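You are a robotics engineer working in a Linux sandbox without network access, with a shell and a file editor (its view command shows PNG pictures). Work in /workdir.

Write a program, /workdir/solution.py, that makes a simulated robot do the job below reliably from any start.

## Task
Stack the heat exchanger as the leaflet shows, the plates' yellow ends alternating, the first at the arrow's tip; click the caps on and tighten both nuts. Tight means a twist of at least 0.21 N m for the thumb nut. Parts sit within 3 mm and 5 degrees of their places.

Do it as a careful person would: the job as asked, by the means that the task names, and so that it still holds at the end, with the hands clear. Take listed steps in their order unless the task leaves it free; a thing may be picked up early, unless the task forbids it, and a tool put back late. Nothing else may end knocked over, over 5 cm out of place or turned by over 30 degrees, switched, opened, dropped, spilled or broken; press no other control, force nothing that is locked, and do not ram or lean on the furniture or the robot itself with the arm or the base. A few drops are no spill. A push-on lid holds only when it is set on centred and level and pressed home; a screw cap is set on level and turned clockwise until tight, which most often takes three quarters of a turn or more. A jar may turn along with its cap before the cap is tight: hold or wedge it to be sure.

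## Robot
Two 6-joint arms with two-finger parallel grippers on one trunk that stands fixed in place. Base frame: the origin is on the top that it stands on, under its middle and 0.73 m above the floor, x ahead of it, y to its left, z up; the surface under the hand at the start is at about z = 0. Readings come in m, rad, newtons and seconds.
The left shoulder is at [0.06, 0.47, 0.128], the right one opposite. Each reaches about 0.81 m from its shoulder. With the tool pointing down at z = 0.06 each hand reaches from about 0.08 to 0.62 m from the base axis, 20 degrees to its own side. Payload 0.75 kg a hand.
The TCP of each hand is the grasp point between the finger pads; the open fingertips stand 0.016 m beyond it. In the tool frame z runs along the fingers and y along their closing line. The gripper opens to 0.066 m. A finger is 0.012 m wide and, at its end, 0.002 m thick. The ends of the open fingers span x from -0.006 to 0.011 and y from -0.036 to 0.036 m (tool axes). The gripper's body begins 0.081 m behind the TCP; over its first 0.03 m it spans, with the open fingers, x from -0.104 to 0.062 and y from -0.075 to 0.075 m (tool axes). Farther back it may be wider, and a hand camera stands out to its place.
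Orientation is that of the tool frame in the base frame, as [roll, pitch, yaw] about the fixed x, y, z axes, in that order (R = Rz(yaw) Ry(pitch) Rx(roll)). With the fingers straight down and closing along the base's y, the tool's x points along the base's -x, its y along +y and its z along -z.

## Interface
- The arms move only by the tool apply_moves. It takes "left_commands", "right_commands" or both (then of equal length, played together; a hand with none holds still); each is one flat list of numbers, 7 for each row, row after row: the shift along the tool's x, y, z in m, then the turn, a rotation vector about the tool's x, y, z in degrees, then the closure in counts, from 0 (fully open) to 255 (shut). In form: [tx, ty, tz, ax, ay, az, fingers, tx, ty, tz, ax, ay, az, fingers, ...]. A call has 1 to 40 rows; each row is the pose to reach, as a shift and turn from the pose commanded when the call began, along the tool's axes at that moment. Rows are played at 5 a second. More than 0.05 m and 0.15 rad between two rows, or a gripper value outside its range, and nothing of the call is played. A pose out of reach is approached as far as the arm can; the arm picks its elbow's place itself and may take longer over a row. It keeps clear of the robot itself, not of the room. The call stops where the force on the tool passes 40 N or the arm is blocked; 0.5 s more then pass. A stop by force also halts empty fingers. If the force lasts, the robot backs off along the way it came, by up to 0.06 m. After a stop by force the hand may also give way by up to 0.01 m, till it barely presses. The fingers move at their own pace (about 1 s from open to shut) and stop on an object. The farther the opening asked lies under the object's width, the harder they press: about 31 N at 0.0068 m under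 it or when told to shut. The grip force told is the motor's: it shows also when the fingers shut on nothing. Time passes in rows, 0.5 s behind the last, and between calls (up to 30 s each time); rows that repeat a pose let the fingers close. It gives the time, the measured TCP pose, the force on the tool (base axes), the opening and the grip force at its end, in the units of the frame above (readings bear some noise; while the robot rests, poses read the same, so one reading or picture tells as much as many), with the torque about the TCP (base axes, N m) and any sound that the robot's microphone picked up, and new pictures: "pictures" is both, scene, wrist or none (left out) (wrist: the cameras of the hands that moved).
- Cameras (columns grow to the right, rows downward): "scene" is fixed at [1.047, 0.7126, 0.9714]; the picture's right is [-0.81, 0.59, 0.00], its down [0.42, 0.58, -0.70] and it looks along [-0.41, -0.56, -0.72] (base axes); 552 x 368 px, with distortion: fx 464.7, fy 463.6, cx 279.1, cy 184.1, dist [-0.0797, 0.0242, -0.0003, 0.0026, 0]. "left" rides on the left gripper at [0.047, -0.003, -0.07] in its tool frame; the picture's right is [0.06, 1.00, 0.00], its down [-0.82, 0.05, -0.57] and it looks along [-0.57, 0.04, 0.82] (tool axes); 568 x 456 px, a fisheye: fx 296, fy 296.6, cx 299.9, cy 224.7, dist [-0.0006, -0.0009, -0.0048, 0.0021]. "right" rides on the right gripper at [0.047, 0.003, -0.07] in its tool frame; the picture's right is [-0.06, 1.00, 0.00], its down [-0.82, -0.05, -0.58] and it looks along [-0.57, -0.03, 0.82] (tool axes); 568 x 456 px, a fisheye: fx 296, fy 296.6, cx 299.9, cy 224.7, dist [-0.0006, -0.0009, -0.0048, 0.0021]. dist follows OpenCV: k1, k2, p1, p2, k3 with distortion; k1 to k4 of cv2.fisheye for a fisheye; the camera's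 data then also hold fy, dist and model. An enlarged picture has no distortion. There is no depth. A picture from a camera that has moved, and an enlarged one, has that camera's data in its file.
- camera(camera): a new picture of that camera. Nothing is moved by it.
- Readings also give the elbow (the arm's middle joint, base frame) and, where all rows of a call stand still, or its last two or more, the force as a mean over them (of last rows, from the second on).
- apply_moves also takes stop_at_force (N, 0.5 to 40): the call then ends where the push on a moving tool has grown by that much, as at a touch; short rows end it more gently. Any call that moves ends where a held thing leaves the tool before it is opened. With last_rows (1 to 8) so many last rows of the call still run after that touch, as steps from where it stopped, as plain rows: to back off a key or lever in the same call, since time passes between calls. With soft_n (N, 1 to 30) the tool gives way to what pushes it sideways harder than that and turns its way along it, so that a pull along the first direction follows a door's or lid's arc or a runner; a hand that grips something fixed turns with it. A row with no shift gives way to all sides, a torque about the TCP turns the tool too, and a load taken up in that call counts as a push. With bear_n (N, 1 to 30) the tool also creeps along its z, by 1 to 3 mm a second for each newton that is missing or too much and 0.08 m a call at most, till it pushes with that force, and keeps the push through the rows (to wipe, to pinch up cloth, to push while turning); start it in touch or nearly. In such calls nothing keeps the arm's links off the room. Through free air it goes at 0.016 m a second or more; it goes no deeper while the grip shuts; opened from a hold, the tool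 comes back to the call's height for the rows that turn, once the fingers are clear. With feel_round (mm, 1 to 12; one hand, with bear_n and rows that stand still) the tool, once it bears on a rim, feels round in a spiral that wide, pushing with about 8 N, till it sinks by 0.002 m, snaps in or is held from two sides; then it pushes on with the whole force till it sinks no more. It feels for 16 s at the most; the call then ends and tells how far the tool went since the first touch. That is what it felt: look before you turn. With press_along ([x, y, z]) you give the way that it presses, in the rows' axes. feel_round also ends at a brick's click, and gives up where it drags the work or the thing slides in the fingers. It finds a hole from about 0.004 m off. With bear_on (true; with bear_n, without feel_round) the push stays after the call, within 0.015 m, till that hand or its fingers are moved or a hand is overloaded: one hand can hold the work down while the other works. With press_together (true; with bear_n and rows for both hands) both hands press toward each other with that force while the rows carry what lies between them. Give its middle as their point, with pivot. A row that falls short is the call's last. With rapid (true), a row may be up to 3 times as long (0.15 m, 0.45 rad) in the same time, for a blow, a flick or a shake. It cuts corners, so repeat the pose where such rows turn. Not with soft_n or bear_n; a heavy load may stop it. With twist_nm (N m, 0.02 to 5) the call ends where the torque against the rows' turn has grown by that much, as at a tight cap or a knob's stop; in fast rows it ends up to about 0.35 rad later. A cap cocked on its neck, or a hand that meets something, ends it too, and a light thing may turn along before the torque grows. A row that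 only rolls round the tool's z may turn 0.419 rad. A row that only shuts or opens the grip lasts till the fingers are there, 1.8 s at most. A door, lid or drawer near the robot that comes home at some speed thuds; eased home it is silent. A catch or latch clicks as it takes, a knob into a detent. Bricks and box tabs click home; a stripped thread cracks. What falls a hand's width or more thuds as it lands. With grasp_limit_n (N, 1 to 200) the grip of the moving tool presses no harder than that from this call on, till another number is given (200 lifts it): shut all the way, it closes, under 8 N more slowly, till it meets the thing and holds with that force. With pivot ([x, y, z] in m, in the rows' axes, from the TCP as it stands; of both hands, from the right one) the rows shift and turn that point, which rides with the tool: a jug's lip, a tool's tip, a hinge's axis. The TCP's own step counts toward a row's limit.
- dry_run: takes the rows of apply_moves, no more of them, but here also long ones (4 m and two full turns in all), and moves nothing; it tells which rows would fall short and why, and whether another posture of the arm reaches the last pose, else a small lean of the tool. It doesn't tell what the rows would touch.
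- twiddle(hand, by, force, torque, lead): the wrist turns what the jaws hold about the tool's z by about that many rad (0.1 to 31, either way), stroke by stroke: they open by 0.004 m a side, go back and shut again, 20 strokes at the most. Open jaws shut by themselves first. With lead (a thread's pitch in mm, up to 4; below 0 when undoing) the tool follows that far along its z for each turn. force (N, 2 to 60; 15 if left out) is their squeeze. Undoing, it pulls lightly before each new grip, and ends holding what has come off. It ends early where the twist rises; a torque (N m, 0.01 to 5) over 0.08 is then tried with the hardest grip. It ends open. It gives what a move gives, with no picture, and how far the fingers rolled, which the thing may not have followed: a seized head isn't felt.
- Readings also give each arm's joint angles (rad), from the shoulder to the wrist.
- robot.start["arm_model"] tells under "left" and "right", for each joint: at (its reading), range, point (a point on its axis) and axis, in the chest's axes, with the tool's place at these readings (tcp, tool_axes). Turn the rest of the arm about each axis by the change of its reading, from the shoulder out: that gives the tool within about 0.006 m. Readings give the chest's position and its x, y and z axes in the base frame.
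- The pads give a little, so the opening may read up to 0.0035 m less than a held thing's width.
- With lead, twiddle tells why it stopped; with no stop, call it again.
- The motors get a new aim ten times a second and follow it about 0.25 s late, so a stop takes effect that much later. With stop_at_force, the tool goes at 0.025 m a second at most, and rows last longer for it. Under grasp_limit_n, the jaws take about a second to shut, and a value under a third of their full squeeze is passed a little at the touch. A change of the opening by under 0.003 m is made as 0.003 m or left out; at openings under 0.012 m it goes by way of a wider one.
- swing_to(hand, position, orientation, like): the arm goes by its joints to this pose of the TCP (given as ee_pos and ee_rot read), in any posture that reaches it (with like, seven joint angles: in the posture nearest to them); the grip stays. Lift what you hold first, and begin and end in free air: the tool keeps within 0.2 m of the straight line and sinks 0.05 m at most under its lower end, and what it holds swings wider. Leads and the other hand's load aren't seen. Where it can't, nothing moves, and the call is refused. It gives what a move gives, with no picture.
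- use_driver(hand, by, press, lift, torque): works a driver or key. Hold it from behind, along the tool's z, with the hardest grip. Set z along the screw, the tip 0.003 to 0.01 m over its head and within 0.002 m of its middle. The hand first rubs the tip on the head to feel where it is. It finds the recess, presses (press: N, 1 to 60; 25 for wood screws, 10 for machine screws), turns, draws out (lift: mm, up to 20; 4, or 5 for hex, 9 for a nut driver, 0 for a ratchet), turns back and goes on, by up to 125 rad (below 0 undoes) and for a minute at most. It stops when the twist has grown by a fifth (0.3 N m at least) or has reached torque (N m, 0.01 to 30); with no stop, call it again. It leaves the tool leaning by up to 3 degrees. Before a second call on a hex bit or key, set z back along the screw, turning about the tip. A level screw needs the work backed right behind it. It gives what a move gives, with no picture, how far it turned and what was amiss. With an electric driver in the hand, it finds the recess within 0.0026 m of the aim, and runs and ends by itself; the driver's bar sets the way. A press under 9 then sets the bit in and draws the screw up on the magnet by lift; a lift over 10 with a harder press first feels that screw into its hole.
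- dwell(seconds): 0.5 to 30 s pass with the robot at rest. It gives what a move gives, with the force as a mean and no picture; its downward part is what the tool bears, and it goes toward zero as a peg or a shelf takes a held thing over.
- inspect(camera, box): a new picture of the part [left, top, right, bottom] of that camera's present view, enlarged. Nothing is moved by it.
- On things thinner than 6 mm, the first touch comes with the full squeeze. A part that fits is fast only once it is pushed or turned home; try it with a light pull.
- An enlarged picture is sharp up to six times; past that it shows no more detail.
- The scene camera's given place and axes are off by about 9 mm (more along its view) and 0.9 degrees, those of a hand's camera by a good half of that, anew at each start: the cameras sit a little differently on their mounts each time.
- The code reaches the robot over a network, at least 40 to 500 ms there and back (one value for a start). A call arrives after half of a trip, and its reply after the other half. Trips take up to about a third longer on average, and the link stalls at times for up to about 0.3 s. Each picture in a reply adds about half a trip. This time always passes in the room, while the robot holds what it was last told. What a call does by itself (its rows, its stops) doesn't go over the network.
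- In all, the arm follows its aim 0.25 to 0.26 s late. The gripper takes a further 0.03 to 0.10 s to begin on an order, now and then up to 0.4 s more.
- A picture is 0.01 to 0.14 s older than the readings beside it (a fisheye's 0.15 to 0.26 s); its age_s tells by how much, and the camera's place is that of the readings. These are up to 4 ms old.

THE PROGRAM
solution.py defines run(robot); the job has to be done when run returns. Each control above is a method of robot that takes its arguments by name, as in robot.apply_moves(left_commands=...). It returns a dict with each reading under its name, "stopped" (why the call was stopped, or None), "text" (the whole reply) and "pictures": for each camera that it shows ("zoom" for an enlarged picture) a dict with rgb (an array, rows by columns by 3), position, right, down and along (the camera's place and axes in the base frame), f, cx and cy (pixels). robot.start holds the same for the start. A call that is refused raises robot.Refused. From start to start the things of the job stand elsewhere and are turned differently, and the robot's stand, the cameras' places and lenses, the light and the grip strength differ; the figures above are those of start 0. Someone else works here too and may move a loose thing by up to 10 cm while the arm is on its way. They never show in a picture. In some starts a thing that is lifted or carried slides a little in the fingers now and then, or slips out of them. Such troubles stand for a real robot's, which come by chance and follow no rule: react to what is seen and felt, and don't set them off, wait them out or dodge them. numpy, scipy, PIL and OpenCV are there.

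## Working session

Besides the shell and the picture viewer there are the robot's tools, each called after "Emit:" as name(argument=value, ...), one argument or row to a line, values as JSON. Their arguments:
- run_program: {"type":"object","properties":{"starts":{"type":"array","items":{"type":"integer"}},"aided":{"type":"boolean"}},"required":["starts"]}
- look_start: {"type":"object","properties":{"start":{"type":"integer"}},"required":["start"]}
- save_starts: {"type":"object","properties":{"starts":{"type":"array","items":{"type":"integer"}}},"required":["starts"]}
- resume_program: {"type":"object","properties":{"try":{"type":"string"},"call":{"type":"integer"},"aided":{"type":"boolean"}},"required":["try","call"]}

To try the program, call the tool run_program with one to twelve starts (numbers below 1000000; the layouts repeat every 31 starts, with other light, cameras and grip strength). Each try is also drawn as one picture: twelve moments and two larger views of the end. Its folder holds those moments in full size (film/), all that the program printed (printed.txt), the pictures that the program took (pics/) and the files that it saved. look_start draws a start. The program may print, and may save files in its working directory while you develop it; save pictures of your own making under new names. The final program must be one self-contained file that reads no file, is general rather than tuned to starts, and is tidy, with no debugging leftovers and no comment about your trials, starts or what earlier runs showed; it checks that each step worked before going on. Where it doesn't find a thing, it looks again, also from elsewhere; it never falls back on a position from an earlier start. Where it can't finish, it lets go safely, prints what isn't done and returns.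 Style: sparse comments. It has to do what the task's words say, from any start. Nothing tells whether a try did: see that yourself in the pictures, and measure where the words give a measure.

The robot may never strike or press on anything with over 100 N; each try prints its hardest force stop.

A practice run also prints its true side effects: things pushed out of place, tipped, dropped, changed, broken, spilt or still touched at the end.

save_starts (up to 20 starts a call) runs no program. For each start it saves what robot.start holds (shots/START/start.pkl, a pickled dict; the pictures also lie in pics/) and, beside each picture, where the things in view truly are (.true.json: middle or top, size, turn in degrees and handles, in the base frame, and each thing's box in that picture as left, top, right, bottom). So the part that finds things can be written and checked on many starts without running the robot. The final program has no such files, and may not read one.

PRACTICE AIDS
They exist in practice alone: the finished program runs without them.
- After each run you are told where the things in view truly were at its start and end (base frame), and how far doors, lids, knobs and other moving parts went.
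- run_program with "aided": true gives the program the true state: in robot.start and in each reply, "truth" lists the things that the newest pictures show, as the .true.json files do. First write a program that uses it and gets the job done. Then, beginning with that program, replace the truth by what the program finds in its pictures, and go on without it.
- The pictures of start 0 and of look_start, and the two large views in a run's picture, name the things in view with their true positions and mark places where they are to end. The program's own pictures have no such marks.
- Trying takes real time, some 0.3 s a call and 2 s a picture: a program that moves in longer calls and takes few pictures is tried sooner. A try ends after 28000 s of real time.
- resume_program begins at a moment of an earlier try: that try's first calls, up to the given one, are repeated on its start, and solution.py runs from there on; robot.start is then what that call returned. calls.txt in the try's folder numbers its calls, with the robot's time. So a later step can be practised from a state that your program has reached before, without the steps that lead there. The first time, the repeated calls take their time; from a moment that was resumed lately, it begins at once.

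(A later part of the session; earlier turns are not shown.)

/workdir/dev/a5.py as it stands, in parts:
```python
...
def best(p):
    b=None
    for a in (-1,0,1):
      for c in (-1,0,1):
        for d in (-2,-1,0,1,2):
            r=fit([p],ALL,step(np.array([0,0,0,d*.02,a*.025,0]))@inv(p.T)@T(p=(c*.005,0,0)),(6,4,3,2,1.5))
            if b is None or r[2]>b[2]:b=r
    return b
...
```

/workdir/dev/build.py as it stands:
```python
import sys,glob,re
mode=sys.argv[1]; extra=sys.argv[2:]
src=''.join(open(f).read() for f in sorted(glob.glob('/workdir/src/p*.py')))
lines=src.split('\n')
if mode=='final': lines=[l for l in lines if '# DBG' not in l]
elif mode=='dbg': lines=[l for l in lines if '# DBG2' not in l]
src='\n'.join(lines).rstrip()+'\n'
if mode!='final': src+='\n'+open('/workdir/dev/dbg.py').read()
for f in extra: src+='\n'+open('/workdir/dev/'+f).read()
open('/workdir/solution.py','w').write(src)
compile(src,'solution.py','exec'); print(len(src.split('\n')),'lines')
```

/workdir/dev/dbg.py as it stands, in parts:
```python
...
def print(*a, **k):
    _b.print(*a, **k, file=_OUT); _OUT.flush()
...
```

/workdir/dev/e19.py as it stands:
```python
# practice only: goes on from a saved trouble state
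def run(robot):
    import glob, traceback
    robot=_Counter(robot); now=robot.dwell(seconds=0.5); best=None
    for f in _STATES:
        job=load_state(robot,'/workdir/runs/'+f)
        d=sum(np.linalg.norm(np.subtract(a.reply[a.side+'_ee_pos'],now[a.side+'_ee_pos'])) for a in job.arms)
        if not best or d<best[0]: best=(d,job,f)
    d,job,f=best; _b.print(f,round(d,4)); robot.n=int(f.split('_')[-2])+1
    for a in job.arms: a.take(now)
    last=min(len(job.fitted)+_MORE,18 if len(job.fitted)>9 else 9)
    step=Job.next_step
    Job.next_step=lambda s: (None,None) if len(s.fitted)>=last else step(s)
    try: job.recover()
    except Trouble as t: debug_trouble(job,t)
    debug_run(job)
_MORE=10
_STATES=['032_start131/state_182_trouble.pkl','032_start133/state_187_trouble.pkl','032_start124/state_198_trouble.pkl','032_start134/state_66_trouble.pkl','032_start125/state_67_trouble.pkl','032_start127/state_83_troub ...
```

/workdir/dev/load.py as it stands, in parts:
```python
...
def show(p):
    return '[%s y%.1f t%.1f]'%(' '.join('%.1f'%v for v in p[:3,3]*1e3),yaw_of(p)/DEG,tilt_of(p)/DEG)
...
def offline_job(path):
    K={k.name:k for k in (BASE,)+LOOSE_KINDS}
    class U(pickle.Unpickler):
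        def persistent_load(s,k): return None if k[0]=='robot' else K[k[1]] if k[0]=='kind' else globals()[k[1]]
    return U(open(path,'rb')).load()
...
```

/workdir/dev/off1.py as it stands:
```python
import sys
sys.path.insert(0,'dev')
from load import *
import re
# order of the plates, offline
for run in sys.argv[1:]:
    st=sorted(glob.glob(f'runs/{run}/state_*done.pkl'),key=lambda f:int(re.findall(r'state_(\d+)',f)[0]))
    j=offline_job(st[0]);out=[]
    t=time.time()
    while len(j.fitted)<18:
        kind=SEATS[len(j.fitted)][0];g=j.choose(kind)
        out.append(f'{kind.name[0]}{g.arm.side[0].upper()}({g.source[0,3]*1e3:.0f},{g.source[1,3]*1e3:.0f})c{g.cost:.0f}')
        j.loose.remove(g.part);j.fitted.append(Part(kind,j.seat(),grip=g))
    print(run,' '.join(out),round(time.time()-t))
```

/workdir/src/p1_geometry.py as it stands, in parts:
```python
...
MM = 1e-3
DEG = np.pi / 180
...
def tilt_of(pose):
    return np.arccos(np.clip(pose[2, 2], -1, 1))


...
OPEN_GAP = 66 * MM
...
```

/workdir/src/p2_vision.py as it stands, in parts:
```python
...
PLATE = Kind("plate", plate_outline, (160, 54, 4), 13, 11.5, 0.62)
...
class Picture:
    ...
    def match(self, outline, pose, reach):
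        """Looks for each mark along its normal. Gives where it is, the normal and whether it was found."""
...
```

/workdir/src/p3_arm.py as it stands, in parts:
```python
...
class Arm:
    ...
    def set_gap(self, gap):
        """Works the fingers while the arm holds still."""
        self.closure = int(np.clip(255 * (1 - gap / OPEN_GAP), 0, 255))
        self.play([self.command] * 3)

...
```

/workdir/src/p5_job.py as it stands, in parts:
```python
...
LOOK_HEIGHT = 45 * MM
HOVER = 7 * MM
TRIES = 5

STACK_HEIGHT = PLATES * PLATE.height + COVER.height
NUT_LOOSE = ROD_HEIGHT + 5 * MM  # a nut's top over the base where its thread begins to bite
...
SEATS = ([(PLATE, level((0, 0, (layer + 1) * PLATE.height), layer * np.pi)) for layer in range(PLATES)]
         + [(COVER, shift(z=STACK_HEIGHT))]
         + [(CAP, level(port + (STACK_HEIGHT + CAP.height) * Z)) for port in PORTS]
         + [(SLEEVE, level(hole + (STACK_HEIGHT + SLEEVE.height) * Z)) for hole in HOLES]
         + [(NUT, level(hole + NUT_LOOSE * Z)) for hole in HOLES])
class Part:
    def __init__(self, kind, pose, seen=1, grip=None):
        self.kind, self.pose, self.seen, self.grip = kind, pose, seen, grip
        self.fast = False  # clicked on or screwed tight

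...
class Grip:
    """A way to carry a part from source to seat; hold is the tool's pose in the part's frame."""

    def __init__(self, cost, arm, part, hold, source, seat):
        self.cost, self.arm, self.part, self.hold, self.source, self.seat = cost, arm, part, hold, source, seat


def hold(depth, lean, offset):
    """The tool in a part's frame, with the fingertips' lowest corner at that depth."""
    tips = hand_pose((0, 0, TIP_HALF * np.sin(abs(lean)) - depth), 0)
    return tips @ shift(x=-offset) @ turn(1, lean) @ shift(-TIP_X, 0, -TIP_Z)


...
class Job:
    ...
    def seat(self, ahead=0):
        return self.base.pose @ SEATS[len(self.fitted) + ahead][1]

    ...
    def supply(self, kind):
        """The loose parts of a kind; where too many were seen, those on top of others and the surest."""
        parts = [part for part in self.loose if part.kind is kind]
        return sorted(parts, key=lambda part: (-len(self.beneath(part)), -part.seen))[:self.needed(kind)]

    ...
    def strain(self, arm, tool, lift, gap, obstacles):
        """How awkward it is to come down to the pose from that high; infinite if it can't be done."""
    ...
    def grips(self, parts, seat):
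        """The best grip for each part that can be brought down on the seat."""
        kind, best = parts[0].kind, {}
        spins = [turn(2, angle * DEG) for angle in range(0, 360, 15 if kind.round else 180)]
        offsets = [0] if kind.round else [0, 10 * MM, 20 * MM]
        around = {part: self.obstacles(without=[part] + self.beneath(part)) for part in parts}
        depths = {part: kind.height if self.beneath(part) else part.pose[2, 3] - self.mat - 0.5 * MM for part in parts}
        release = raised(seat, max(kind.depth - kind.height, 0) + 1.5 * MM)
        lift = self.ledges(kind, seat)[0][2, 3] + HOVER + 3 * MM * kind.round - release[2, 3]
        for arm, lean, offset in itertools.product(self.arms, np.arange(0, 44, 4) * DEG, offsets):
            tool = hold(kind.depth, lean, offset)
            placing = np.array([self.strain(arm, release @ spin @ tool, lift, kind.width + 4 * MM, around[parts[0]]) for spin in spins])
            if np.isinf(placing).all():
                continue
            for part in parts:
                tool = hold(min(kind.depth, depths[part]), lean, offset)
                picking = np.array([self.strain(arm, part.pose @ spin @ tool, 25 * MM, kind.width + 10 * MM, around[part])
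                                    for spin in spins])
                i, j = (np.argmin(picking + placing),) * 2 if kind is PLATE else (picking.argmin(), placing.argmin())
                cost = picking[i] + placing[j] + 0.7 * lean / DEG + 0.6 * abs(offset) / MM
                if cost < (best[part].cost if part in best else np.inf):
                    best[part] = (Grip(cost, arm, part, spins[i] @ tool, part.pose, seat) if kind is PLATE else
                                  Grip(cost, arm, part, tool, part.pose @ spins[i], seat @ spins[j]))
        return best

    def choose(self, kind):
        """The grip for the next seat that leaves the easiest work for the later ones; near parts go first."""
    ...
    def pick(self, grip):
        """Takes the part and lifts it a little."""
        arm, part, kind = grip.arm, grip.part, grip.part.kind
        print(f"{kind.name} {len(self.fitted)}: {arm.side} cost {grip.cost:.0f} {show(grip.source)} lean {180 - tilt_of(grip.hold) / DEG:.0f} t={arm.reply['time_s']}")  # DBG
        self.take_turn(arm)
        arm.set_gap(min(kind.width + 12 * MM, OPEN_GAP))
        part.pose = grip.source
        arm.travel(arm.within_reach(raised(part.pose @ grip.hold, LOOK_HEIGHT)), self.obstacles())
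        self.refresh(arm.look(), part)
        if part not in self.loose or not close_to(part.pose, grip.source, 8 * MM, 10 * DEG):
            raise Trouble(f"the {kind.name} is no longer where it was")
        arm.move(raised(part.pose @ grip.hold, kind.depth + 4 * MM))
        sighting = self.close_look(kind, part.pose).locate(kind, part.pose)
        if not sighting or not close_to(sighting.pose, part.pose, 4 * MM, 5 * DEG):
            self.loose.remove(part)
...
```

Emit:
resume_program(
  try="032_start124",
  call=198,
)

```text
start 124: the program ran to its end; ended at 710 s after 156 calls; force stops 0; side effects: none; picture: runs/038_start124/film.png
truly, at the start (base frame, m): chevron plate middle [0.415, -0.13, 0.023], turned 180.0 degrees; chevron plate middle [0.415, -0.213, 0.023], turned 180.0 degrees; chevron plate middle [0.415, -0.296, 0.023], turned 0.0 degrees; chevron plate middle [0.415, -0.379, 0.023], turned 180.0 degrees; chevron plate middle [0.415, 0.19, 0.023], turned 0.0 degrees; chevron plate middle [0.415, 0.273, 0.023], turned 180.0 degrees; chevron plate middle [0.415, 0.356, 0.023], turned 0.0 degrees; chevron plate middle [0.415, 0.439, 0.023], turned 0.0 degrees; chevron plate middle [0.58, -0.07, 0.023], turned 90.0 degrees; cover plate middle [0.58, 0.13, 0.033], turned 90.0 degrees; spacer sleeve middle [0.555, -0.21, 0.025], turned 90.0 degrees; spacer sleeve middle [0.555, -0.265, 0.025], turned 90.0 degrees; thumb nut middle [0.555, -0.325, 0.019], turned 90.0 degrees; thumb nut middle [0.617, -0.325, 0.019], turned 90.0 degrees; port cap middle [0.55, 0.27, 0.021], turned 90.0 degrees; port cap middle [0.55, 0.325, 0.021], turned 90.0 degrees
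truly, at the end (base frame, m): chevron plate middle [0.416, 0.03, 0.048], turned -90.0 degrees; chevron plate middle [0.415, 0.031, 0.056], turned -90.0 degrees; chevron plate middle [0.414, 0.03, 0.04], turned -90.0 degrees; chevron plate middle [0.416, 0.03, 0.06], turned 90.0 degrees; chevron plate middle [0.414, 0.031, 0.044], turned 90.0 degrees; chevron plate middle [0.416, 0.03, 0.032], turned -90.0 degrees; chevron plate middle [0.414, 0.031, 0.052], turned 90.0 degrees; chevron plate middle [0.414, 0.03, 0.028], turned 90.0 degrees; chevron plate middle [0.415, 0.03, 0.036], turned 90.0 degrees; cover plate middle [0.58, 0.13, 0.033], turned 90.0 degrees; spacer sleeve middle [0.555, -0.21, 0.025], turned 90.0 degrees; spacer sleeve middle [0.555, -0.265, 0.025], turned 90.0 degrees; thumb nut middle [0.555, -0.325, 0.019], turned 90.0 degrees; thumb nut middle [0.617, -0.325, 0.019], turned 90.0 degrees; port cap middle [0.55, 0.27, 0.021], turned 90.0 degrees; port cap middle [0.55, 0.325, 0.021], turned 90.0 degrees
032_start124/state_198_trouble.pkl 0.0042
fitted 9 tight [] t=710 real 415 cpu 22
```

```bash
cd /workdir; ls runs | tail -6; grep -v -E "settle|refresh|reply: stops so far: [0-9]+$|hover" runs/035_start134/out.txt | cut -c1-200 | sed -n 18,100p
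```

```text
033_start125
034_start134
035_start134
036_start131
037_start133
038_start124
   in hand [-0.2  0.1 -0.1 -4.  -0.9 -7.3] s1.00 v0.86 bite 11.5 gap 53.1 force [5.7  6.29 1.  ]
   in hand [ 0.   0.  -0.  -0.5  0.4 -0.1] s1.00 v0.86 bite 11.6 gap 53.1 force [5.34 6.16 0.41]
   entered [[0.6, -0.1, -10.4], [0.5, -0.1, -10.0]]
   in hand [ 0.1 -0.  -1.1  0.8 35.5 -0.5] s1.00 v0.87 bite 11.3 gap 53.1 force [0.91 1.18 0.86]
   entered [[0.9, -0.3, -13.4], [0.4, -0.2, -8.4]]
   in hand [ 0.   0.  -0.1  0.   0.7  0. ] s0.99 v0.87 bite 11.3 gap 53.1 force [1.   1.54 1.  ]
   placed [-0.5 -0.7  0.1 -4.9  2.7 -2.3] 0.99
## state 122_done t=306.8
plate 2: right cost 66 [577.9 -75.3 24.4 y-90.3 t0.0] lean 32 t=306.8
   before grip [577.5 -75.7 24.8 y-90.6 t0.2] -> [577.2 -75.6 24.3 y-90.5 t0.2] s0.99 v1.00
   gripped gap 53.1 force [ 0.04 -0.85  3.79] off [ 0.1  0.9  1.  -2.   5.7  1.7]
   reply: stopped in row 7 (right hand): the held thing left the tool; the commanded pose is now the measured one
TROUBLE call 131 t=325 pic 18 step 2 right at [516.7 -62.0 128.6 y89.3 t148.6]: the right arm was stopped in row 7 (right hand): the held thing left the tool; the commanded pose is now the m
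   new plate [554.0 -79.2 24.5 y-93.1 t1.3] s0.77
## state 136_cleared t=331.3
plate 2: right cost 58 [554.0 -79.2 24.5 y-93.1 t1.3] lean 24 t=331.3
   before grip [553.9 -78.8 24.2 y-93.1 t0.3] -> [553.8 -78.7 24.3 y-93.1 t0.2] s0.99 v0.95
   gripped gap 53.1 force [-0.51 -0.7   1.79] off [-0.8 -0.5  0.8  2.2  0.3 -1.5]
   in hand [ -0.4   0.1  -0.3   0.4  -0.6 -10. ] s1.00 v0.88 bite 12.2 gap 53.1 force [ 1.26  1.19 -1.53]
   in hand [-0.   0.  -0.  -1.1 -0.2  0.1] s1.00 v0.88 bite 12.2 gap 53.1 force [-2.48 -2.19 -0.81]
   entered [[-0.2, -0.3, -9.3], [0.4, -0.3, -9.3]]
   in hand [-0.  -0.  -0.   0.  -0.4  0.1] s1.00 v0.88 bite 12.2 gap 53.1 force [0.43 0.3  1.01]
   entered [[0.9, -0.2, -7.4], [0.2, -0.2, -7.4]]
   in hand [-0.  -0.  -0.  -0.4 -1.1  0.1] s0.99 v0.88 bite 12.2 gap 53.1 force [1.24 0.96 1.38]
   in hand [-0.  -0.  -0.   0.6 -0.2 -0.1] s0.99 v0.88 bite 12.2 gap 53.1 force [ 1.2  -1.14 11.87]
   placed [-0.8  0.7  0.1  1.6 -4.5 -3.6] 0.99
## state 160_done t=371.0
plate 3: right cost 49 [410.7 -217.4 24.4 y-0.6 t0.0] lean 20 t=371.0
   before grip [411.0 -218.2 23.8 y-0.8 t0.6] -> [410.7 -218.3 23.3 y-0.8 t0.7] s0.99 v1.00
   gripped gap 53.1 force [-1.88 -2.1   0.18] off [ 0.9  0.2 -1.2  2.3  1.5  2.4]
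   reply: stopped in row 4 (right hand): the held thing left the tool; the commanded pose is now the measured one
TROUBLE call 170 t=398 pic 29 step 3 right at [402.3 -216.6 48.2 y-0.9 t160.2]: the right arm was stopped in row 4 (right hand): the held thing left the tool; the commanded pose is now the m
   new plate [412.5 -237.8 24.5 y-0.3 t0.9] s0.99
## state 180_cleared t=412.9
plate 3: left cost 42 [450.6 342.4 28.4 y-155.1 t0.4] lean 8 t=255.2
   before grip [451.6 342.5 28.5 y-155.1 t0.3] -> [451.4 342.4 28.5 y-155.0 t0.3] s1.00 v1.00
   gripped gap 53.1 force [-1.05  0.43  6.49] off [ 0.3 -1.2 -0.7  0.5  4.4 -5.2]
   reply: stopped in row 23 (left hand): the held thing left the tool; the commanded pose is now the measured one
TROUBLE call 191 t=450 pic 32 step 3 left at [458.6 217.8 94.6 y126.9 t171.8]: the left arm was stopped in row 23 (left hand): the held thing left the tool; the commanded pose is now the me
   new plate [458.6 235.5 27.7 y-53.6 t2.9] s1.00
## state 196_cleared t=456.2
plate 3: left cost 33 [458.6 235.5 27.7 y-53.6 t2.9] lean 8 t=456.2
   before grip [458.4 235.8 28.2 y-53.5 t3.3] -> [458.4 235.8 28.0 y-53.5 t3.2] s1.00 v1.00
   gripped gap 53.1 force [ 1.08 -0.7   6.05] off [ 0.3  0.3 -0.1 -1.8  0.9  5.4]
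   in hand [ -0.4   0.2   0.6 -20.9  15.8  -9.5] s1.00 v1.00 bite 4.2 gap 53.1 force [ 1.79 -1.23  0.51]
   in hand [ 0.  -0.  -0.   0.1 -0.1 -0.1] s1.00 v1.00 bite 4.2 gap 53.1 force [ 4.48 -5.49  0.56]
   entered [[-0.0, -0.3, -7.4], [0.2, -0.3, -7.5]]
   in hand [-0.   0.   0.  -0.1 -0.2 -0. ] s1.00 v1.00 bite 4.2 gap 53.1 force [ 4.2  -5.03  0.59]
   entered [[0.6, -0.4, -4.6], [0.5, -0.4, -4.7]]
   in hand [-0.  -0.  -0.   1.8 -0.  -0.1] s1.00 v1.00 bite 4.2 gap 53.1 force [ 0.64 -0.78  0.96]
   in hand [ 0.   0.   0.  -1.   0.3 -0. ] s1.00 v1.00 bite 4.2 gap 53.1 force [ 1.04 -0.88  5.76]
   placed [-0.  -0.1  0.3  3.5 -4.5 -3.8] 1.0
## state 219_done t=499.1
plate 4: left cost 32 [414.5 352.1 24.6 y179.7 t0.0] lean 8 t=499.1
   before grip [415.9 349.0 24.6 y179.7 t0.2] -> [415.7 349.0 24.9 y179.7 t0.2] s0.98 v1.00
   gripped gap 53.1 force [-0.57  0.4   2.84] off [-0.  -0.5  0.1  0.4 -4.3 -0.6]
   in hand [-0.5 -0.1  1.   0.4  5.9 -0.8] s1.00 v1.00 bite 11.7 gap 53.1 force [ 0.37 -0.09  0.33]
   in hand [-0.   0.  -0.  -0.1  0.1  0.1] s1.00 v1.00 bite 11.7 gap 53.1 force [ 5.24 -6.14  0.44]
   entered [[-0.7, -0.2, -8.7], [-0.1, -0.2, -8.4]]
   in hand [ 0.   0.   0.  -0.1  0.2  0. ] s1.00 v1.00 bite 11.7 gap 53.1 force [ 0.53 -0.75  1.05]
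   entered [[-0.6, -0.5, -9.0], [0.2, -0.5, -8.4]]
   in hand [-0.   0.  -0.  -0.9 -0.5  0. ] s1.00 v1.00 bite 11.6 gap 53.1 force [ 0.42 -0.79  1.88]
   placed [ 0.2 -0.7  0.3 -1.7  0.9  1.7] 0.99
## state 242_done t=542.3
plate 5: left cost 33 [415.0 269.1 25.0 y-0.3 t0.3] lean 8 t=542.3
   before grip [412.9 271.0 24.5 y-2.5 t0.3] -> [413.0 271.2 24.7 y-2.6 t0.2] s1.00 v1.00
   gripped gap 53.1 force [ 1.61 -0.49  5.8 ] off [-0.3 -0.1  0.2  0.7  1.4 -2.3]
   in hand [-0.3  0.1  0.2 -4.4 -1.1  1.1] s1.00 v1.00 bite 11.4 gap 53.1 force [-3.07  4.39 -1.35]
   in hand [ 0.  -0.  -0.  -0.  -0.1 -0. ] s1.00 v1.00 bite 11.4 gap 53.1 force [ 3.2  -3.81  0.87]
   entered [[-0.0, -0.1, -6.7], [-0.4, -0.1, -6.6]]
   in hand [ 0.  -0.   0.   0.4 -0.2  0. ] s1.00 v1.00 bite 11.4 gap 53.1 force [ 1.18 -0.94  1.11]
   entered [[-0.2, -0.0, -10.5], [-0.7, -0.0, -11.1]]
   in hand [-0.  -0.  -0.   0.3  0.6  0. ] s1.00 v1.00 bite 11.4 gap 53.1 force [-0.29  0.77  2.64]
   placed [-0.6 -0.3  0.5  1.8 -2.4  2.6] 1.0
## state 263_done t=581.7
plate 6: right cost 40 [408.9 -383.7 24.5 y-0.7 t0.0] lean 20 t=425.5
   before grip [408.1 -384.1 24.0 y-0.7 t0.4] -> [407.9 -384.0 23.8 y-0.7 t0.3] s1.00 v1.00
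   gripped gap 53.1 force [4.46 0.77 0.76] off [ 0.3  0.7  1.   3.5  0.1 -0.2]
   in hand [-0.2 -0.1  0.1  1.6  2.2 -3.8] s1.00 v1.00 bite 12.4 gap 53.1 force [ 0.1  -0.51  0.52]
   in hand [ 0.   0.   0.  -0.4 -0.3 -0.1] s1.00 v1.00 bite 12.4 gap 53.1 force [4.84 5.89 0.45]
   entered [[0.1, 0.2, -10.2], [0.2, 0.2, -10.5]]
   in hand [ 0.   0.  -0.   0.1  0.3  0.1] s1.00 v1.00 bite 12.4 gap 53.1 force [2.45 3.05 1.07]
   entered [[-0.2, -0.5, -10.6], [-0.2, -0.5, -10.8]]
```

```bash
cd /workdir; grep -v -E "settle|refresh|reply: stops so far: [0-9]+$|hover" runs/037_start133/out.txt | cut -c1-200 | sed -n 1,80p; grep -h "left the tool" runs/0{28,31,32}_*/out.txt | grep TROUBLE | cut -c1-120; grep -c "TROUBLE.*left the tool" runs/0{28,31,32}_*/out.txt | grep -v ":0"
```

```text
   new plate [440.3 -170.5 27.6 y146.4 t0.7] s0.96
## state 192_cleared t=441.0
plate 3: left cost 43 [417.0 194.8 23.1 y-179.0 t0.8] lean 8 t=436.0
   before grip [417.9 194.0 23.6 y-179.0 t0.2] -> [418.1 194.0 23.7 y-178.9 t0.1] s1.00 v0.94
   gripped gap 53.1 force [-2.16  0.55  7.65] off [-0.3 -0.1  0.6 -0.6 -2.3 -2.1]
   in hand [ 0.4  0.4 -3.6 -1.9 -8.1 -2.1] s1.00 v0.94 bite 8.6 gap 53.1 force [ 0.89 -1.07  1.16]
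   in hand [-0.   0.   0.  -0.1 -0.   0. ] s1.00 v0.94 bite 8.6 gap 53.1 force [ 1.06 -1.21  0.23]
   entered [[0.5, 0.2, -8.1], [-0.1, 0.2, -8.0]]
   in hand [ 0.   0.   0.  -0.1  5.6 -0.2] s1.00 v0.94 bite 8.6 gap 53.1 force [-0.03  0.36  0.2 ]
   entered [[0.6, 0.3, -10.9], [-0.1, 0.3, -10.9]]
   in hand [-0.  -0.  -0.   1.7  0.5 -0. ] s1.00 v0.94 bite 8.5 gap 53.1 force [ 1.03 -0.27  6.39]
   placed [ 0.3  0.   0.6  0.4 -4.5 -1.7] 1.0
## state 218_done t=501.1
plate 4: right cost 46 [440.3 -170.5 27.6 y146.4 t0.7] lean 24 t=449.0
   before grip [441.0 -171.2 27.6 y146.3 t0.1] -> [441.1 -171.3 27.4 y146.4 t0.1] s1.00 v1.00
   gripped gap 53.1 force [0.55 2.88 7.45] off [ 0.6 -0.4 -1.   2.5  1.5 -4.9]
   in hand [ 0.6  0.1 -0.6  2.9  5.5  5.3] s1.00 v1.00 bite 2.4 gap 53.1 force [6.31 6.91 0.62]
   in hand [ 0.1 -0.   0.1  0.9 17.5 -0.7] s1.00 v1.00 bite 2.4 gap 53.1 force [ 5.85  6.67 -0.07]
   entered [[0.3, -0.2, -11.7], [1.0, -0.2, -9.5]]
   reply: stopped in row 6 (right hand): the held thing left the tool; the commanded pose is now the measured one
TROUBLE call 239 t=552 pic 12 step 4 right at [421.4 24.2 101.8 y90.1 t157.1]: the right arm was stopped in row 6 (right hand): the held thing left the tool; the commanded pose is now the m
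## state 244_cleared t=558.1
   placed [-0.8 -1.  -0.  10.7 -3.8 -1.5] 0.99
plate 5: right cost 49 [421.9 -125.0 23.8 y0.5 t0.3] lean 24 t=562.0
   before grip [422.4 -125.3 23.3 y0.5 t0.4] -> [422.2 -125.6 23.2 y0.5 t0.2] s0.99 v1.00
   gripped gap 53.1 force [-1.09 -1.22  2.24] off [ 0.5 -0.8  0.2  3.  -0.2  2. ]
   in hand [ -0.6  -0.2  -5.4  19.5 -19.1  -9.1] s1.00 v1.00 bite 6.0 gap 53.1 force [6.8  7.2  0.68]
   in hand [-0.  -0.   0.  -0.2 -0.1 -0. ] s1.00 v1.00 bite 6.0 gap 53.1 force [5.87 7.13 0.32]
   entered [[0.1, -0.1, -9.2], [-0.5, -0.1, -9.0]]
   in hand [-0.  -0.  -0.   0.9 -0.2 -0.1] s1.00 v1.00 bite 5.9 gap 53.1 force [ 0.01 -0.13  0.72]
   entered [[0.5, -0.2, -9.1], [-0.4, -0.2, -9.5]]
   in hand [ 0.  -0.  -0.   0.7  0.3  0.1] s1.00 v1.00 bite 5.9 gap 53.1 force [1.08 0.4  2.89]
   placed [ 0.5 -0.1  0.1 -3.9  0.5 -2. ] 0.99
## state 274_done t=622.5
plate 6: right cost 42 [422.5 -208.6 23.5 y0.5 t0.0] lean 24 t=622.5
   before grip [424.2 -205.3 23.7 y-0.5 t0.6] -> [424.1 -205.5 23.9 y-0.5 t0.6] s1.00 v1.00
   gripped gap 53.1 force [0.69 0.66 4.97] off [-0.6  0.7 -0.2 -4.1 -3.6  1.4]
   in hand [ 0.3  0.2  0.3 -0.8  0.5  0.5] s1.00 v1.00 bite 11.5 gap 53.1 force [-0.75 -0.62  0.1 ]
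   in hand [-0.  -0.   0.   0.6 -0.1 -0.1] s1.00 v1.00 bite 11.5 gap 53.1 force [2.03 2.24 0.53]
   entered [[-1.0, 0.8, -6.6], [-1.4, 0.8, -6.1]]
   in hand [-0.   0.  -0.  -0.9 -0.5 -0.1] s1.00 v1.00 bite 11.5 gap 53.1 force [3.31 4.12 0.49]
   entered [[-0.4, 0.1, -10.1], [-0.3, 0.1, -9.9]]
   in hand [-0.   0.  -0.  -1.1 -0.2  0.1] s1.00 v1.00 bite 11.5 gap 53.1 force [0.03 0.08 3.15]
   placed [-0.5  0.5  0.1  3.8 -2.9 -2.8] 0.99
## state 297_done t=662.5
plate 7: right cost 53 [424.0 -375.0 24.1 y0.5 t0.0] lean 40 t=662.5
   before grip [424.7 -376.2 24.3 y0.4 t0.5] -> [424.5 -376.2 24.4 y0.2 t0.4] s1.00 v1.00
   gripped gap 53.1 force [0.46 0.09 3.11] off [-0.4  0.4 -0.1 -1.8  1.4  1.4]
   reply: stopped in row 4 (right hand): the held thing left the tool; the commanded pose is now the measured one
TROUBLE call 307 t=689 pic 30 step 7 right at [414.0 -374.5 49.7 y-0.3 t138.5]: the right arm was stopped in row 4 (right hand): the held thing left the tool; the commanded pose is now the m
   new plate [426.1 -375.4 24.3 y0.9 t0.7] s0.99
## state 312_cleared t=694.5
plate 7: right cost 53 [426.1 -375.4 24.3 y0.9 t0.7] lean 40 t=694.5
   before grip [426.1 -375.2 24.3 y0.9 t0.5] -> [426.2 -375.5 24.2 y0.8 t0.5] s1.00 v1.00
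   gripped gap 53.1 force [-2.85 -1.44  2.2 ] off [ 0.3  0.4 -0.2  0.7 -2.2  5.4]
   in hand [ -0.6  -0.1  -6.6 -10.9   0.9  -6.4] s1.00 v1.00 bite 4.8 gap 53.1 force [2.84 2.65 0.29]
   in hand [ 0.  -0.  -0.   0.1 -0.3  0.1] s1.00 v1.00 bite 4.8 gap 53.1 force [0.64 0.89 1.27]
   entered [[-1.0, -0.8, -12.7], [-0.5, -0.8, -11.6]]
   in hand [ 0.  -0.  -0.   0.2  0.3  0. ] s1.00 v1.00 bite 4.8 gap 53.1 force [1.04 0.8  1.24]
   entered [[-0.7, -0.4, -11.1], [-0.9, -0.4, -10.4]]
   in hand [-0.  -0.  -0.   1.1  0.1 -0. ] s1.00 v1.00 bite 4.8 gap 53.1 force [-0.55 -2.58  8.14]
   placed [ 0.8 -0.4  0.2 -5.9  0.3 -2.2] 0.99
## state 340_done t=745.1
TROUBLE call 340 t=745 pic 38 step 8 right at [421.4 21.6 103.7 y90.3 t140.4]: no plate can be brought to its seat
## state 344_cleared t=749.4
TROUBLE call 344 t=749 pic 39 step 8 right at [421.8 20.7 153.8 y90.5 t140.6]: no plate can be brought to its seat
## state 348_cleared t=754.5
TROUBLE call 348 t=754 pic 40 step 8 right at [422.1 21.0 180.8 y90.6 t140.3]: no plate can be brought to its seat
## state 352_cleared t=759.4
TROUBLE call 352 t=759 pic 41 step 8 right at [422.1 20.6 182.2 y90.9 t140.3]: no plate can be brought to its seat
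## state 356_cleared t=764.2
TROUBLE call 356 t=764 pic 42 step 8 right at [422.1 20.6 183.0 y90.9 t140.3]: no plate can be brought to its seat
## state 360_cleared t=769.2
TROUBLE call 360 t=769 pic 43 step 8 right at [422.2 20.7 184.3 y90.9 t140.3]: no plate can be brought to its seat
Not done: fitting part 9 of 18, a plate, and all after it, as no plate can be brought to its seat.
TROUBLE call 225 t=503 pic 75 step 7 right at [416.4 -94.6 146.2 y-149.4 t168.0]: the right arm was stopped in row 33 (r
TROUBLE call 258 t=526 pic 82 step 8 left at [424.9 184.9 135.3 y-172.8 t172.6]: the left arm was stopped in row 9 (left
TROUBLE call 638 t=1177 pic 140 step 18 left at [423.5 107.0 124.8 y107.4 t178.4]: the left arm was stopped in row 6 (le
TROUBLE call 651 t=1202 pic 141 step 18 left at [426.2 108.9 124.6 y120.6 t177.8]: the left arm was stopped in row 5 (le
TROUBLE call 673 t=1242 pic 143 step 18 left at [412.0 88.9 117.9 y-176.2 t178.5]: the left arm was stopped in row 6 (le
TROUBLE call 685 t=1262 pic 144 step 18 left at [415.3 91.2 124.2 y-179.1 t179.4]: the left arm was stopped in row 6 (le
TROUBLE call 645 t=1358 pic 144 step 18 left at [410.7 99.5 118.8 y171.0 t179.3]: the left arm was stopped in row 7 (lef
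TROUBLE call 657 t=1381 pic 145 step 18 left at [403.3 94.8 117.9 y-173.9 t178.3]: the left arm was stopped in row 4 (le
TROUBLE call 678 t=1422 pic 147 step 18 left at [408.9 99.4 116.6 y-173.5 t178.8]: the left arm was stopped in row 6 (le
TROUBLE call 688 t=1442 pic 148 step 18 left at [408.7 98.2 122.1 y-178.2 t179.2]: the left arm was stopped in row 6 (le
TROUBLE call 132 t=324 pic 47 step 3 left at [459.8 319.2 86.1 y149.0 t179.5]: the left arm was stopped in row 10 (left 
TROUBLE call 198 t=402 pic 68 step 4 right at [437.8 -378.7 49.3 y-179.6 t160.7]: the right arm was stopped in row 4 (ri
TROUBLE call 473 t=888 pic 138 step 17 right at [606.0 -237.2 106.1 y-45.8 t140.0]: the right arm was stopped in row 6 (
runs/028_start101/out.txt:1
runs/028_start102/out.txt:1
runs/028_start104/out.txt:4
runs/028_start106/out.txt:4
runs/028_start108/out.txt:1
runs/028_start111/out.txt:1
runs/031_start116/out.txt:1
```

```bash
cd /workdir; python3 - <<'E'
import glob,re
import numpy as np
tot={}
for f in sorted(glob.glob('runs/0*/out.txt')):
    if int(f[5:8]) not in (28,31,32,35,36,37,38): continue
    L=open(f).read().split('\n');n=0;ev=[];kind=None;first=False
    for l in L:
        m=re.match(r'(plate|cover|cap|sleeve|nut) (\d+): (\w+)',l)
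        if m: kind=m.group(1)
        if 'gripped gap' in l: n+=1;first=True
        if 'in hand' in l and first:
            z=float(re.findall(r'-?[\d.]+',l.split('[')[1])[2]);first=False
            if z<-2: ev.append(f'{kind}{z:.0f}')
        if 'TROUBLE' in l and ('left the tool' in l or 'slipped' in l) and 'step 18' not in l: ev.append(kind.upper()+'-OUT')
    print(f[5:17],n,ev)
E
```

```text
028_start100 18 []
028_start101 19 ['plate-4', 'PLATE-OUT', 'plate-4']
028_start102 19 ['plate-10', 'plate-4', 'PLATE-OUT']
028_start103 18 []
028_start104 18 []
028_start105 18 ['nut-3']
028_start106 18 []
028_start107 18 ['plate-3']
028_start108 20 ['PLATE-OUT', 'plate-6']
028_start109 19 []
028_start110 18 ['plate-6', 'plate-5']
028_start111 20 ['PLATE-OUT', 'plate-2', 'sleeve-6']
031_start112 18 ['plate-6']
031_start113 22 ['plate-5']
031_start114 18 []
031_start115 18 ['cap-3']
031_start116 19 ['plate-5', 'plate-3', 'plate-2', 'NUT-OUT']
031_start117 18 ['plate-2', 'cover-2']
031_start118 18 []
031_start119 19 []
031_start120 18 []
031_start121 18 []
031_start122 18 ['plate-9', 'sleeve-5']
031_start123 18 ['plate-2', 'nut-3']
032_start124 7 []
032_start125 1 []
032_start126 20 []
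032_start127 2 []
032_start128 16 []
032_start129 17 []
032_start130 25 ['plate-6', 'plate-2']
032_start131 8 []
032_start132 2 ['PLATE-OUT']
032_start133 9 ['plate-3']
032_start134 2 []
032_start135 15 []
035_start134 10 ['PLATE-OUT', 'PLATE-OUT', 'PLATE-OUT']
036_start131 6 []
037_start133 6 ['plate-4', 'PLATE-OUT', 'plate-5', 'PLATE-OUT', 'plate-7']
038_start124 6 []
```

```bash
cd /workdir; python3 - <<'E'
def sub(path,a,b):
    s=open(path).read(); assert s.count(a)==1,(s.count(a),a); open(path,'w').write(s.replace(a,b))
J='src/p5_job.py'
sub(J,'''HOVER = 7 * MM
''','''HOVER = 7 * MM
# Ways to pick a part up: the fingers' play round it, their greatest depth, and the extra cost.
ROOMY, CRAMPED = (12 * MM, 1.0, 0), (5 * MM, 5 * MM, 30)
''')
sub(J,'''    def __init__(self, cost, arm, part, hold, source, seat):
        self.cost, self.arm, self.part, self.hold, self.source, self.seat = cost, arm, part, hold, source, seat
''','''    def __init__(self, cost, arm, part, opening, hold, source, seat):
        self.cost, self.arm, self.part, self.opening = cost, arm, part, opening
        self.hold, self.source, self.seat = hold, source, seat
''')
s=open(J).read()
a=s.index("            for part in parts:\n                tool = hold(min(kind.depth, depths[part])");b=s.index("        return best\n")
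s=s[:a]+'''            for part, (play, depth, extra) in itertools.product(parts, (ROOMY, CRAMPED)):
                tool, opening = hold(min(kind.depth, depths[part], depth), lean, offset), kind.width + play
                picking = np.array([self.strain(arm, part.pose @ spin @ tool, 25 * MM, opening, around[part]) for spin in spins])
                i, j = (np.argmin(picking + placing),) * 2 if kind is PLATE else (picking.argmin(), placing.argmin())
                cost = picking[i] + placing[j] + 0.7 * lean / DEG + 0.6 * abs(offset) / MM + extra
                if cost < (best[part].cost if part in best else np.inf):
                    best[part] = (Grip(cost, arm, part, opening, spins[i] @ tool, part.pose, seat) if kind is PLATE else
                                  Grip(cost, arm, part, opening, tool, part.pose @ spins[i], seat @ spins[j]))
'''+s[b:]
open(J,'w').write(s)
sub(J,"        arm.set_gap(min(kind.width + 12 * MM, OPEN_GAP))\n        part.pose = grip.source","        arm.set_gap(grip.opening)\n        part.pose = grip.source")
sub(J,"lean {180 - tilt_of(grip.hold) / DEG:.0f} t=","lean {180 - tilt_of(grip.hold) / DEG:.0f} open {grip.opening * 1e3:.0f} t=")
E
sed -i 's/c{g.cost:.0f}/c{g.cost:.0f}o{g.opening*1e3:.0f}/' dev/off1.py
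cat > dev/off2.py <<'E'
import sys
sys.path.insert(0,'dev')
from load import *
for f in sys.argv[1:]:
    j=offline_job('runs/'+f);kind=SEATS[len(j.fitted)][0];print(f,len(j.fitted))
    for p,g in j.grips(j.supply(kind),j.seat()).items(): print('  ',show(p.pose),g.arm.side,round(g.cost),round(g.opening*1e3),round(180-tilt_of(g.hold)/DEG))
    try: g=j.choose(kind);print('  ->',show(g.part.pose))
    except Trouble as t: print(t)
E
python3 dev/off2.py 035_start134/state_302_cleared.pkl 035_start134/state_180_cleared.pkl 037_start133/state_192_cleared.pkl 037_start133/state_344_cleared.pkl 032_start133/state_152_cleared.pkl 032_start128/state_425_cleared.pkl 2>&1 | tail -50; ls runs/032_start133/*cleared* runs/032_start128/*cleared*; python3 dev/off1.py 031_start113 & python3 dev/off1.py 031_start117; wait
```

```text
035_start134/state_302_cleared.pkl 7
   [412.5 -237.8 24.5 y-0.3 t0.9] right 92 59 20
   [409.9 -300.6 24.0 y179.4 t0.0] right 84 59 20
  -> [409.9 -300.6 24.0 y179.4 t0.0]
035_start134/state_180_cleared.pkl 3
   [450.6 342.4 28.4 y-155.1 t0.4] left 42 66 8
   [414.5 352.1 24.6 y179.7 t0.0] left 53 66 16
   [414.1 269.0 24.1 y-0.2 t0.6] left 97 59 24
   [412.5 -237.8 24.5 y-0.3 t0.9] right 92 59 20
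   [409.9 -300.6 24.0 y179.4 t0.0] right 84 59 20
   [408.9 -383.7 24.5 y-0.7 t0.0] right 53 66 20
  -> [412.5 -237.8 24.5 y-0.3 t0.9]
037_start133/state_192_cleared.pkl 3
   [417.0 194.8 23.1 y-179.0 t0.8] left 43 66 8
   [440.3 -170.5 27.6 y146.4 t0.7] right 44 66 24
   [424.0 -375.0 24.1 y0.5 t0.0] right 55 66 24
   [422.5 -208.6 23.5 y0.5 t0.0] right 73 66 20
   [421.3 -125.0 23.6 y0.6 t0.6] right 103 59 20
  -> [417.0 194.8 23.1 y-179.0 t0.8]
037_start133/state_344_cleared.pkl 8
no plate can be brought to its seat
032_start133/state_152_cleared.pkl 2
   [417.0 194.8 23.1 y-179.0 t0.8] left 33 66 8
   [413.8 361.0 23.5 y-178.9 t0.0] left 32 66 8
   [493.1 -0.5 14.7 y-90.1 t0.6] left 101 59 24
   [423.3 -291.8 23.5 y-179.5 t0.0] right 56 66 20
   [422.5 -208.6 23.5 y0.5 t0.0] right 46 66 20
   [424.0 -375.0 24.1 y0.5 t0.0] right 46 66 20
   [421.9 -125.0 23.9 y0.5 t0.4] right 46 66 20
  -> [493.1 -0.5 14.7 y-90.1 t0.6]
032_start128/state_425_cleared.pkl 13
no cap can be brought to its seat
runs/032_start128/state_307_cleared.pkl
runs/032_start128/state_349_cleared.pkl
runs/032_start128/state_395_cleared.pkl
runs/032_start128/state_425_cleared.pkl
runs/032_start128/state_428_cleared.pkl
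runs/032_start128/state_431_cleared.pkl
runs/032_start128/state_434_cleared.pkl
runs/032_start128/state_437_cleared.pkl
runs/032_start133/state_106_cleared.pkl
runs/032_start133/state_152_cleared.pkl
runs/032_start133/state_191_cleared.pkl
runs/032_start133/state_236_cleared.pkl
runs/032_start133/state_242_cleared.pkl
runs/032_start133/state_292_cleared.pkl
runs/032_start133/state_342_cleared.pkl
runs/032_start133/state_392_cleared.pkl
runs/032_start133/state_70_cleared.pkl
031_start113 pL(425,192)c34o66 pR(426,-129)c62o66 pR(590,-69)c80o66 pL(425,275)c33o66 pR(426,-212)c42o66 pR(427,-295)c42o66 pL(425,359)c32o66 pR(427,-379)c53o66 pL(425,442)c32o66 cL(591,131)c52o66 cL(561,272)c40o34 cL(621,327)c32o34 cL(561,327)c11o34 cL(621,383)c19o34 sR(568,-264)c21o30 sR(567,-208)c51o30 nR(567,-324)c17o42 nR(629,-323)c43o42 37
031_start117 pL(420,185)c35o66 pR(417,-136)c55o66 pR(583,-77)c69o66 pL(421,268)c34o66 pR(416,-219)c41o66 pR(415,-302)c41o66 pL(422,351)c33o66 pR(414,-385)c52o66 pL(423,434)c33o66 cL(585,123)c52o66 cL(558,264)c40o34 cL(619,319)c32o34 cL(558,319)c12o34 cL(620,374)c19o34 sR(556,-272)c15o30 sR(556,-217)c49o30 nR(554,-332)c15o42 nR(616,-332)c43o42 38
```

```bash
cd /workdir; tail -3 runs/035_start134/calls.txt; sed -n 284,292p runs/035_start134/calls.txt; ls runs/035_start134/*.pkl; sed -i "s#^_STATES=.*#_STATES=['035_start134/state_290_cleared.pkl','032_start133/state_148_trouble.pkl']#; s/^_MORE=10/_MORE=2/" dev/e19.py; python3 dev/build.py all e19.py
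```

```text
307 658.7 s camera
308 660.2 s apply_moves
309 666.7 s apply_moves
284 625.1 s apply_moves
285 626.7 s apply_moves
286 627.0 s camera
287 627.8 s camera
288 630.1 s apply_moves
289 631.5 s apply_moves
290 631.8 s camera
291 634.4 s camera
292 636.7 s apply_moves
runs/035_start134/log.pkl
runs/035_start134/state_122_done.pkl
runs/035_start134/state_136_cleared.pkl
runs/035_start134/state_160_done.pkl
runs/035_start134/state_180_cleared.pkl
runs/035_start134/state_196_cleared.pkl
runs/035_start134/state_219_done.pkl
runs/035_start134/state_242_done.pkl
runs/035_start134/state_263_done.pkl
runs/035_start134/state_286_done.pkl
runs/035_start134/state_290_cleared.pkl
runs/035_start134/state_294_cleared.pkl
runs/035_start134/state_298_cleared.pkl
runs/035_start134/state_302_cleared.pkl
runs/035_start134/state_306_cleared.pkl
runs/035_start134/state_71_cleared.pkl
runs/035_start134/state_96_done.pkl
1583 lines
```

Emit:
resume_program(
  try="035_start134",
  call=290,
)

```text
start 134: the program ran to its end; ended at 792 s after 78 calls; force stops 0; side effects: none; picture: runs/039_start134/film.png
truly, at the start (base frame, m): chevron plate middle [0.415, -0.13, 0.023], turned 180.0 degrees; chevron plate middle [0.415, -0.213, 0.023], turned 180.0 degrees; chevron plate middle [0.415, -0.296, 0.023], turned 0.0 degrees; chevron plate middle [0.415, -0.379, 0.023], turned 180.0 degrees; chevron plate middle [0.415, 0.19, 0.023], turned 0.0 degrees; chevron plate middle [0.415, 0.273, 0.023], turned 180.0 degrees; chevron plate middle [0.415, 0.356, 0.023], turned 0.0 degrees; chevron plate middle [0.415, 0.439, 0.023], turned 0.0 degrees; chevron plate middle [0.58, -0.07, 0.023], turned 90.0 degrees; cover plate middle [0.58, 0.13, 0.033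], turned 90.0 degrees; spacer sleeve middle [0.555, -0.21, 0.025], turned 90.0 degrees; spacer sleeve middle [0.555, -0.265, 0.025], turned 90.0 degrees; thumb nut middle [0.555, -0.325, 0.019], turned 90.0 degrees; thumb nut middle [0.617, -0.325, 0.019], turned 90.0 degrees; port cap middle [0.55, 0.27, 0.021], turned 90.0 degrees; port cap middle [0.55, 0.325, 0.021], turned 90.0 degrees
truly, at the end (base frame, m): chevron plate middle [0.415, 0.029, 0.032], turned -90.0 degrees; chevron plate middle [0.334, -0.019, 0.051], turned -141.0 degrees; chevron plate middle [0.395, -0.103, 0.053], turned 72.0 degrees; chevron plate middle [0.41, 0.026, 0.092], turned 94.0 degrees; chevron plate middle [0.414, 0.03, 0.028], turned 90.0 degrees; chevron plate middle [0.416, 0.029, 0.036], turned -90.0 degrees; chevron plate middle [0.468, 0.029, 0.022], turned 90.0 degrees; chevron plate middle [0.486, 0.111, 0.062], turned 172.0 degrees; chevron plate middle [0.521, -0.027, 0.014], turned 90.0 degrees; cover plate middle [0.58, 0.13, 0.033], turned 90.0 degrees; spacer sleeve middle [0.555, -0.21, 0.025], turned 90.0 degrees; spacer sleeve middle [0.555, -0.265, 0.025], turned 90.0 degrees; thumb nut middle [0.555, -0.325, 0.019], turned 90.0 degrees; thumb nut middle [0.617, -0.325, 0.019], turned 90.0 degrees; port cap middle [0.55, 0.27, 0.021], turned 90.0 degrees; port cap middle [0.55, 0.325, 0.021], turned 90.0 degrees
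035_start134/state_290_cleared.pkl 0.0127
TROUBLE call 315 t=683 pic 6 step 7 right at [386.8 -22.7 131.4 y88.4 t175.3]: the right arm was stopped in row 5 (right hand): the held thing left the tool; the commanded pose is now the m
TROUBLE call 324 t=706 pic 8 step 7 right at [403.9 -238.0 83.1 y-0.9 t160.3]: the plate is no longer where it was
TROUBLE call 349 t=757 pic 14 step 7 right at [383.0 -25.8 107.7 y85.5 t171.5]: the right arm was stopped in row 8 (right hand): the held thing left the tool; the commanded pose is now the m
TROUBLE call 357 t=768 pic 17 step 7 right at [413.6 15.9 147.2 y89.8 t156.5]: no plate can be brought to its seat
TROUBLE call 361 t=774 pic 18 step 7 right at [413.1 15.4 177.8 y89.8 t156.7]: no plate can be brought to its seat
TROUBLE call 365 t=781 pic 19 step 7 right at [413.8 15.5 179.3 y89.7 t156.6]: no plate can be brought to its seat
fitted 7 tight [] t=792 real 253 cpu 25
```

Emit:
resume_program(
  try="032_start133",
  call=148,
)

```text
start 133: the program ran to its end; ended at 574 s after 103 calls; force stops 0; side effects: none; picture: runs/040_start133/film.png
truly, at the start (base frame, m): chevron plate middle [0.415, -0.13, 0.023], turned 180.0 degrees; chevron plate middle [0.415, -0.213, 0.023], turned 180.0 degrees; chevron plate middle [0.415, -0.296, 0.023], turned 0.0 degrees; chevron plate middle [0.415, -0.379, 0.023], turned 180.0 degrees; chevron plate middle [0.415, 0.19, 0.023], turned 0.0 degrees; chevron plate middle [0.415, 0.273, 0.023], turned 180.0 degrees; chevron plate middle [0.415, 0.356, 0.023], turned 0.0 degrees; chevron plate middle [0.415, 0.439, 0.023], turned 0.0 degrees; chevron plate middle [0.58, -0.07, 0.023], turned 90.0 degrees; cover plate middle [0.58, 0.13, 0.033], turned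 90.0 degrees; spacer sleeve middle [0.555, -0.21, 0.025], turned 90.0 degrees; spacer sleeve middle [0.555, -0.265, 0.025], turned 90.0 degrees; thumb nut middle [0.555, -0.325, 0.019], turned 90.0 degrees; thumb nut middle [0.617, -0.325, 0.019], turned 90.0 degrees; port cap middle [0.55, 0.27, 0.021], turned 90.0 degrees; port cap middle [0.55, 0.325, 0.021], turned 90.0 degrees
truly, at the end (base frame, m): chevron plate middle [0.415, 0.029, 0.04], turned -90.0 degrees; chevron plate middle [0.415, -0.213, 0.023], turned 180.0 degrees; chevron plate middle [0.415, -0.296, 0.023], turned 0.0 degrees; chevron plate middle [0.415, -0.379, 0.023], turned 180.0 degrees; chevron plate middle [0.415, 0.19, 0.023], turned 0.0 degrees; chevron plate middle [0.415, 0.029, 0.032], turned -90.0 degrees; chevron plate middle [0.415, 0.356, 0.023], turned 0.0 degrees; chevron plate middle [0.416, 0.03, 0.028], turned 90.0 degrees; chevron plate middle [0.415, 0.03, 0.036], turned 90.0 degrees; cover plate middle [0.58, 0.13, 0.033], turned 90.0 degrees; spacer sleeve middle [0.555, -0.21, 0.025], turned 90.0 degrees; spacer sleeve middle [0.555, -0.265, 0.025], turned 90.0 degrees; thumb nut middle [0.555, -0.325, 0.019], turned 90.0 degrees; thumb nut middle [0.617, -0.325, 0.019], turned 90.0 degrees; port cap middle [0.55, 0.27, 0.021], turned 90.0 degrees; port cap middle [0.55, 0.325, 0.021], turned 90.0 degrees
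032_start133/state_148_trouble.pkl 0.0031
TROUBLE call 157 t=380 pic 2 step 2 left at [492.2 31.0 58.3 y-89.6 t156.5]: the plate is no longer where it was
TROUBLE call 176 t=415 pic 5 step 2 left at [492.4 94.1 30.2 y-91.7 t151.5]: the fingers missed the plate
TROUBLE call 183 t=432 pic 7 step 2 left at [494.9 103.4 52.5 y-89.9 t153.7]: the plate is no longer where it was
TROUBLE call 189 t=448 pic 8 step 2 left at [510.2 75.9 51.0 y-93.3 t165.1]: the left hand didn't get to where it was sent
fitted 4 tight [] t=574 real 283 cpu 46
```

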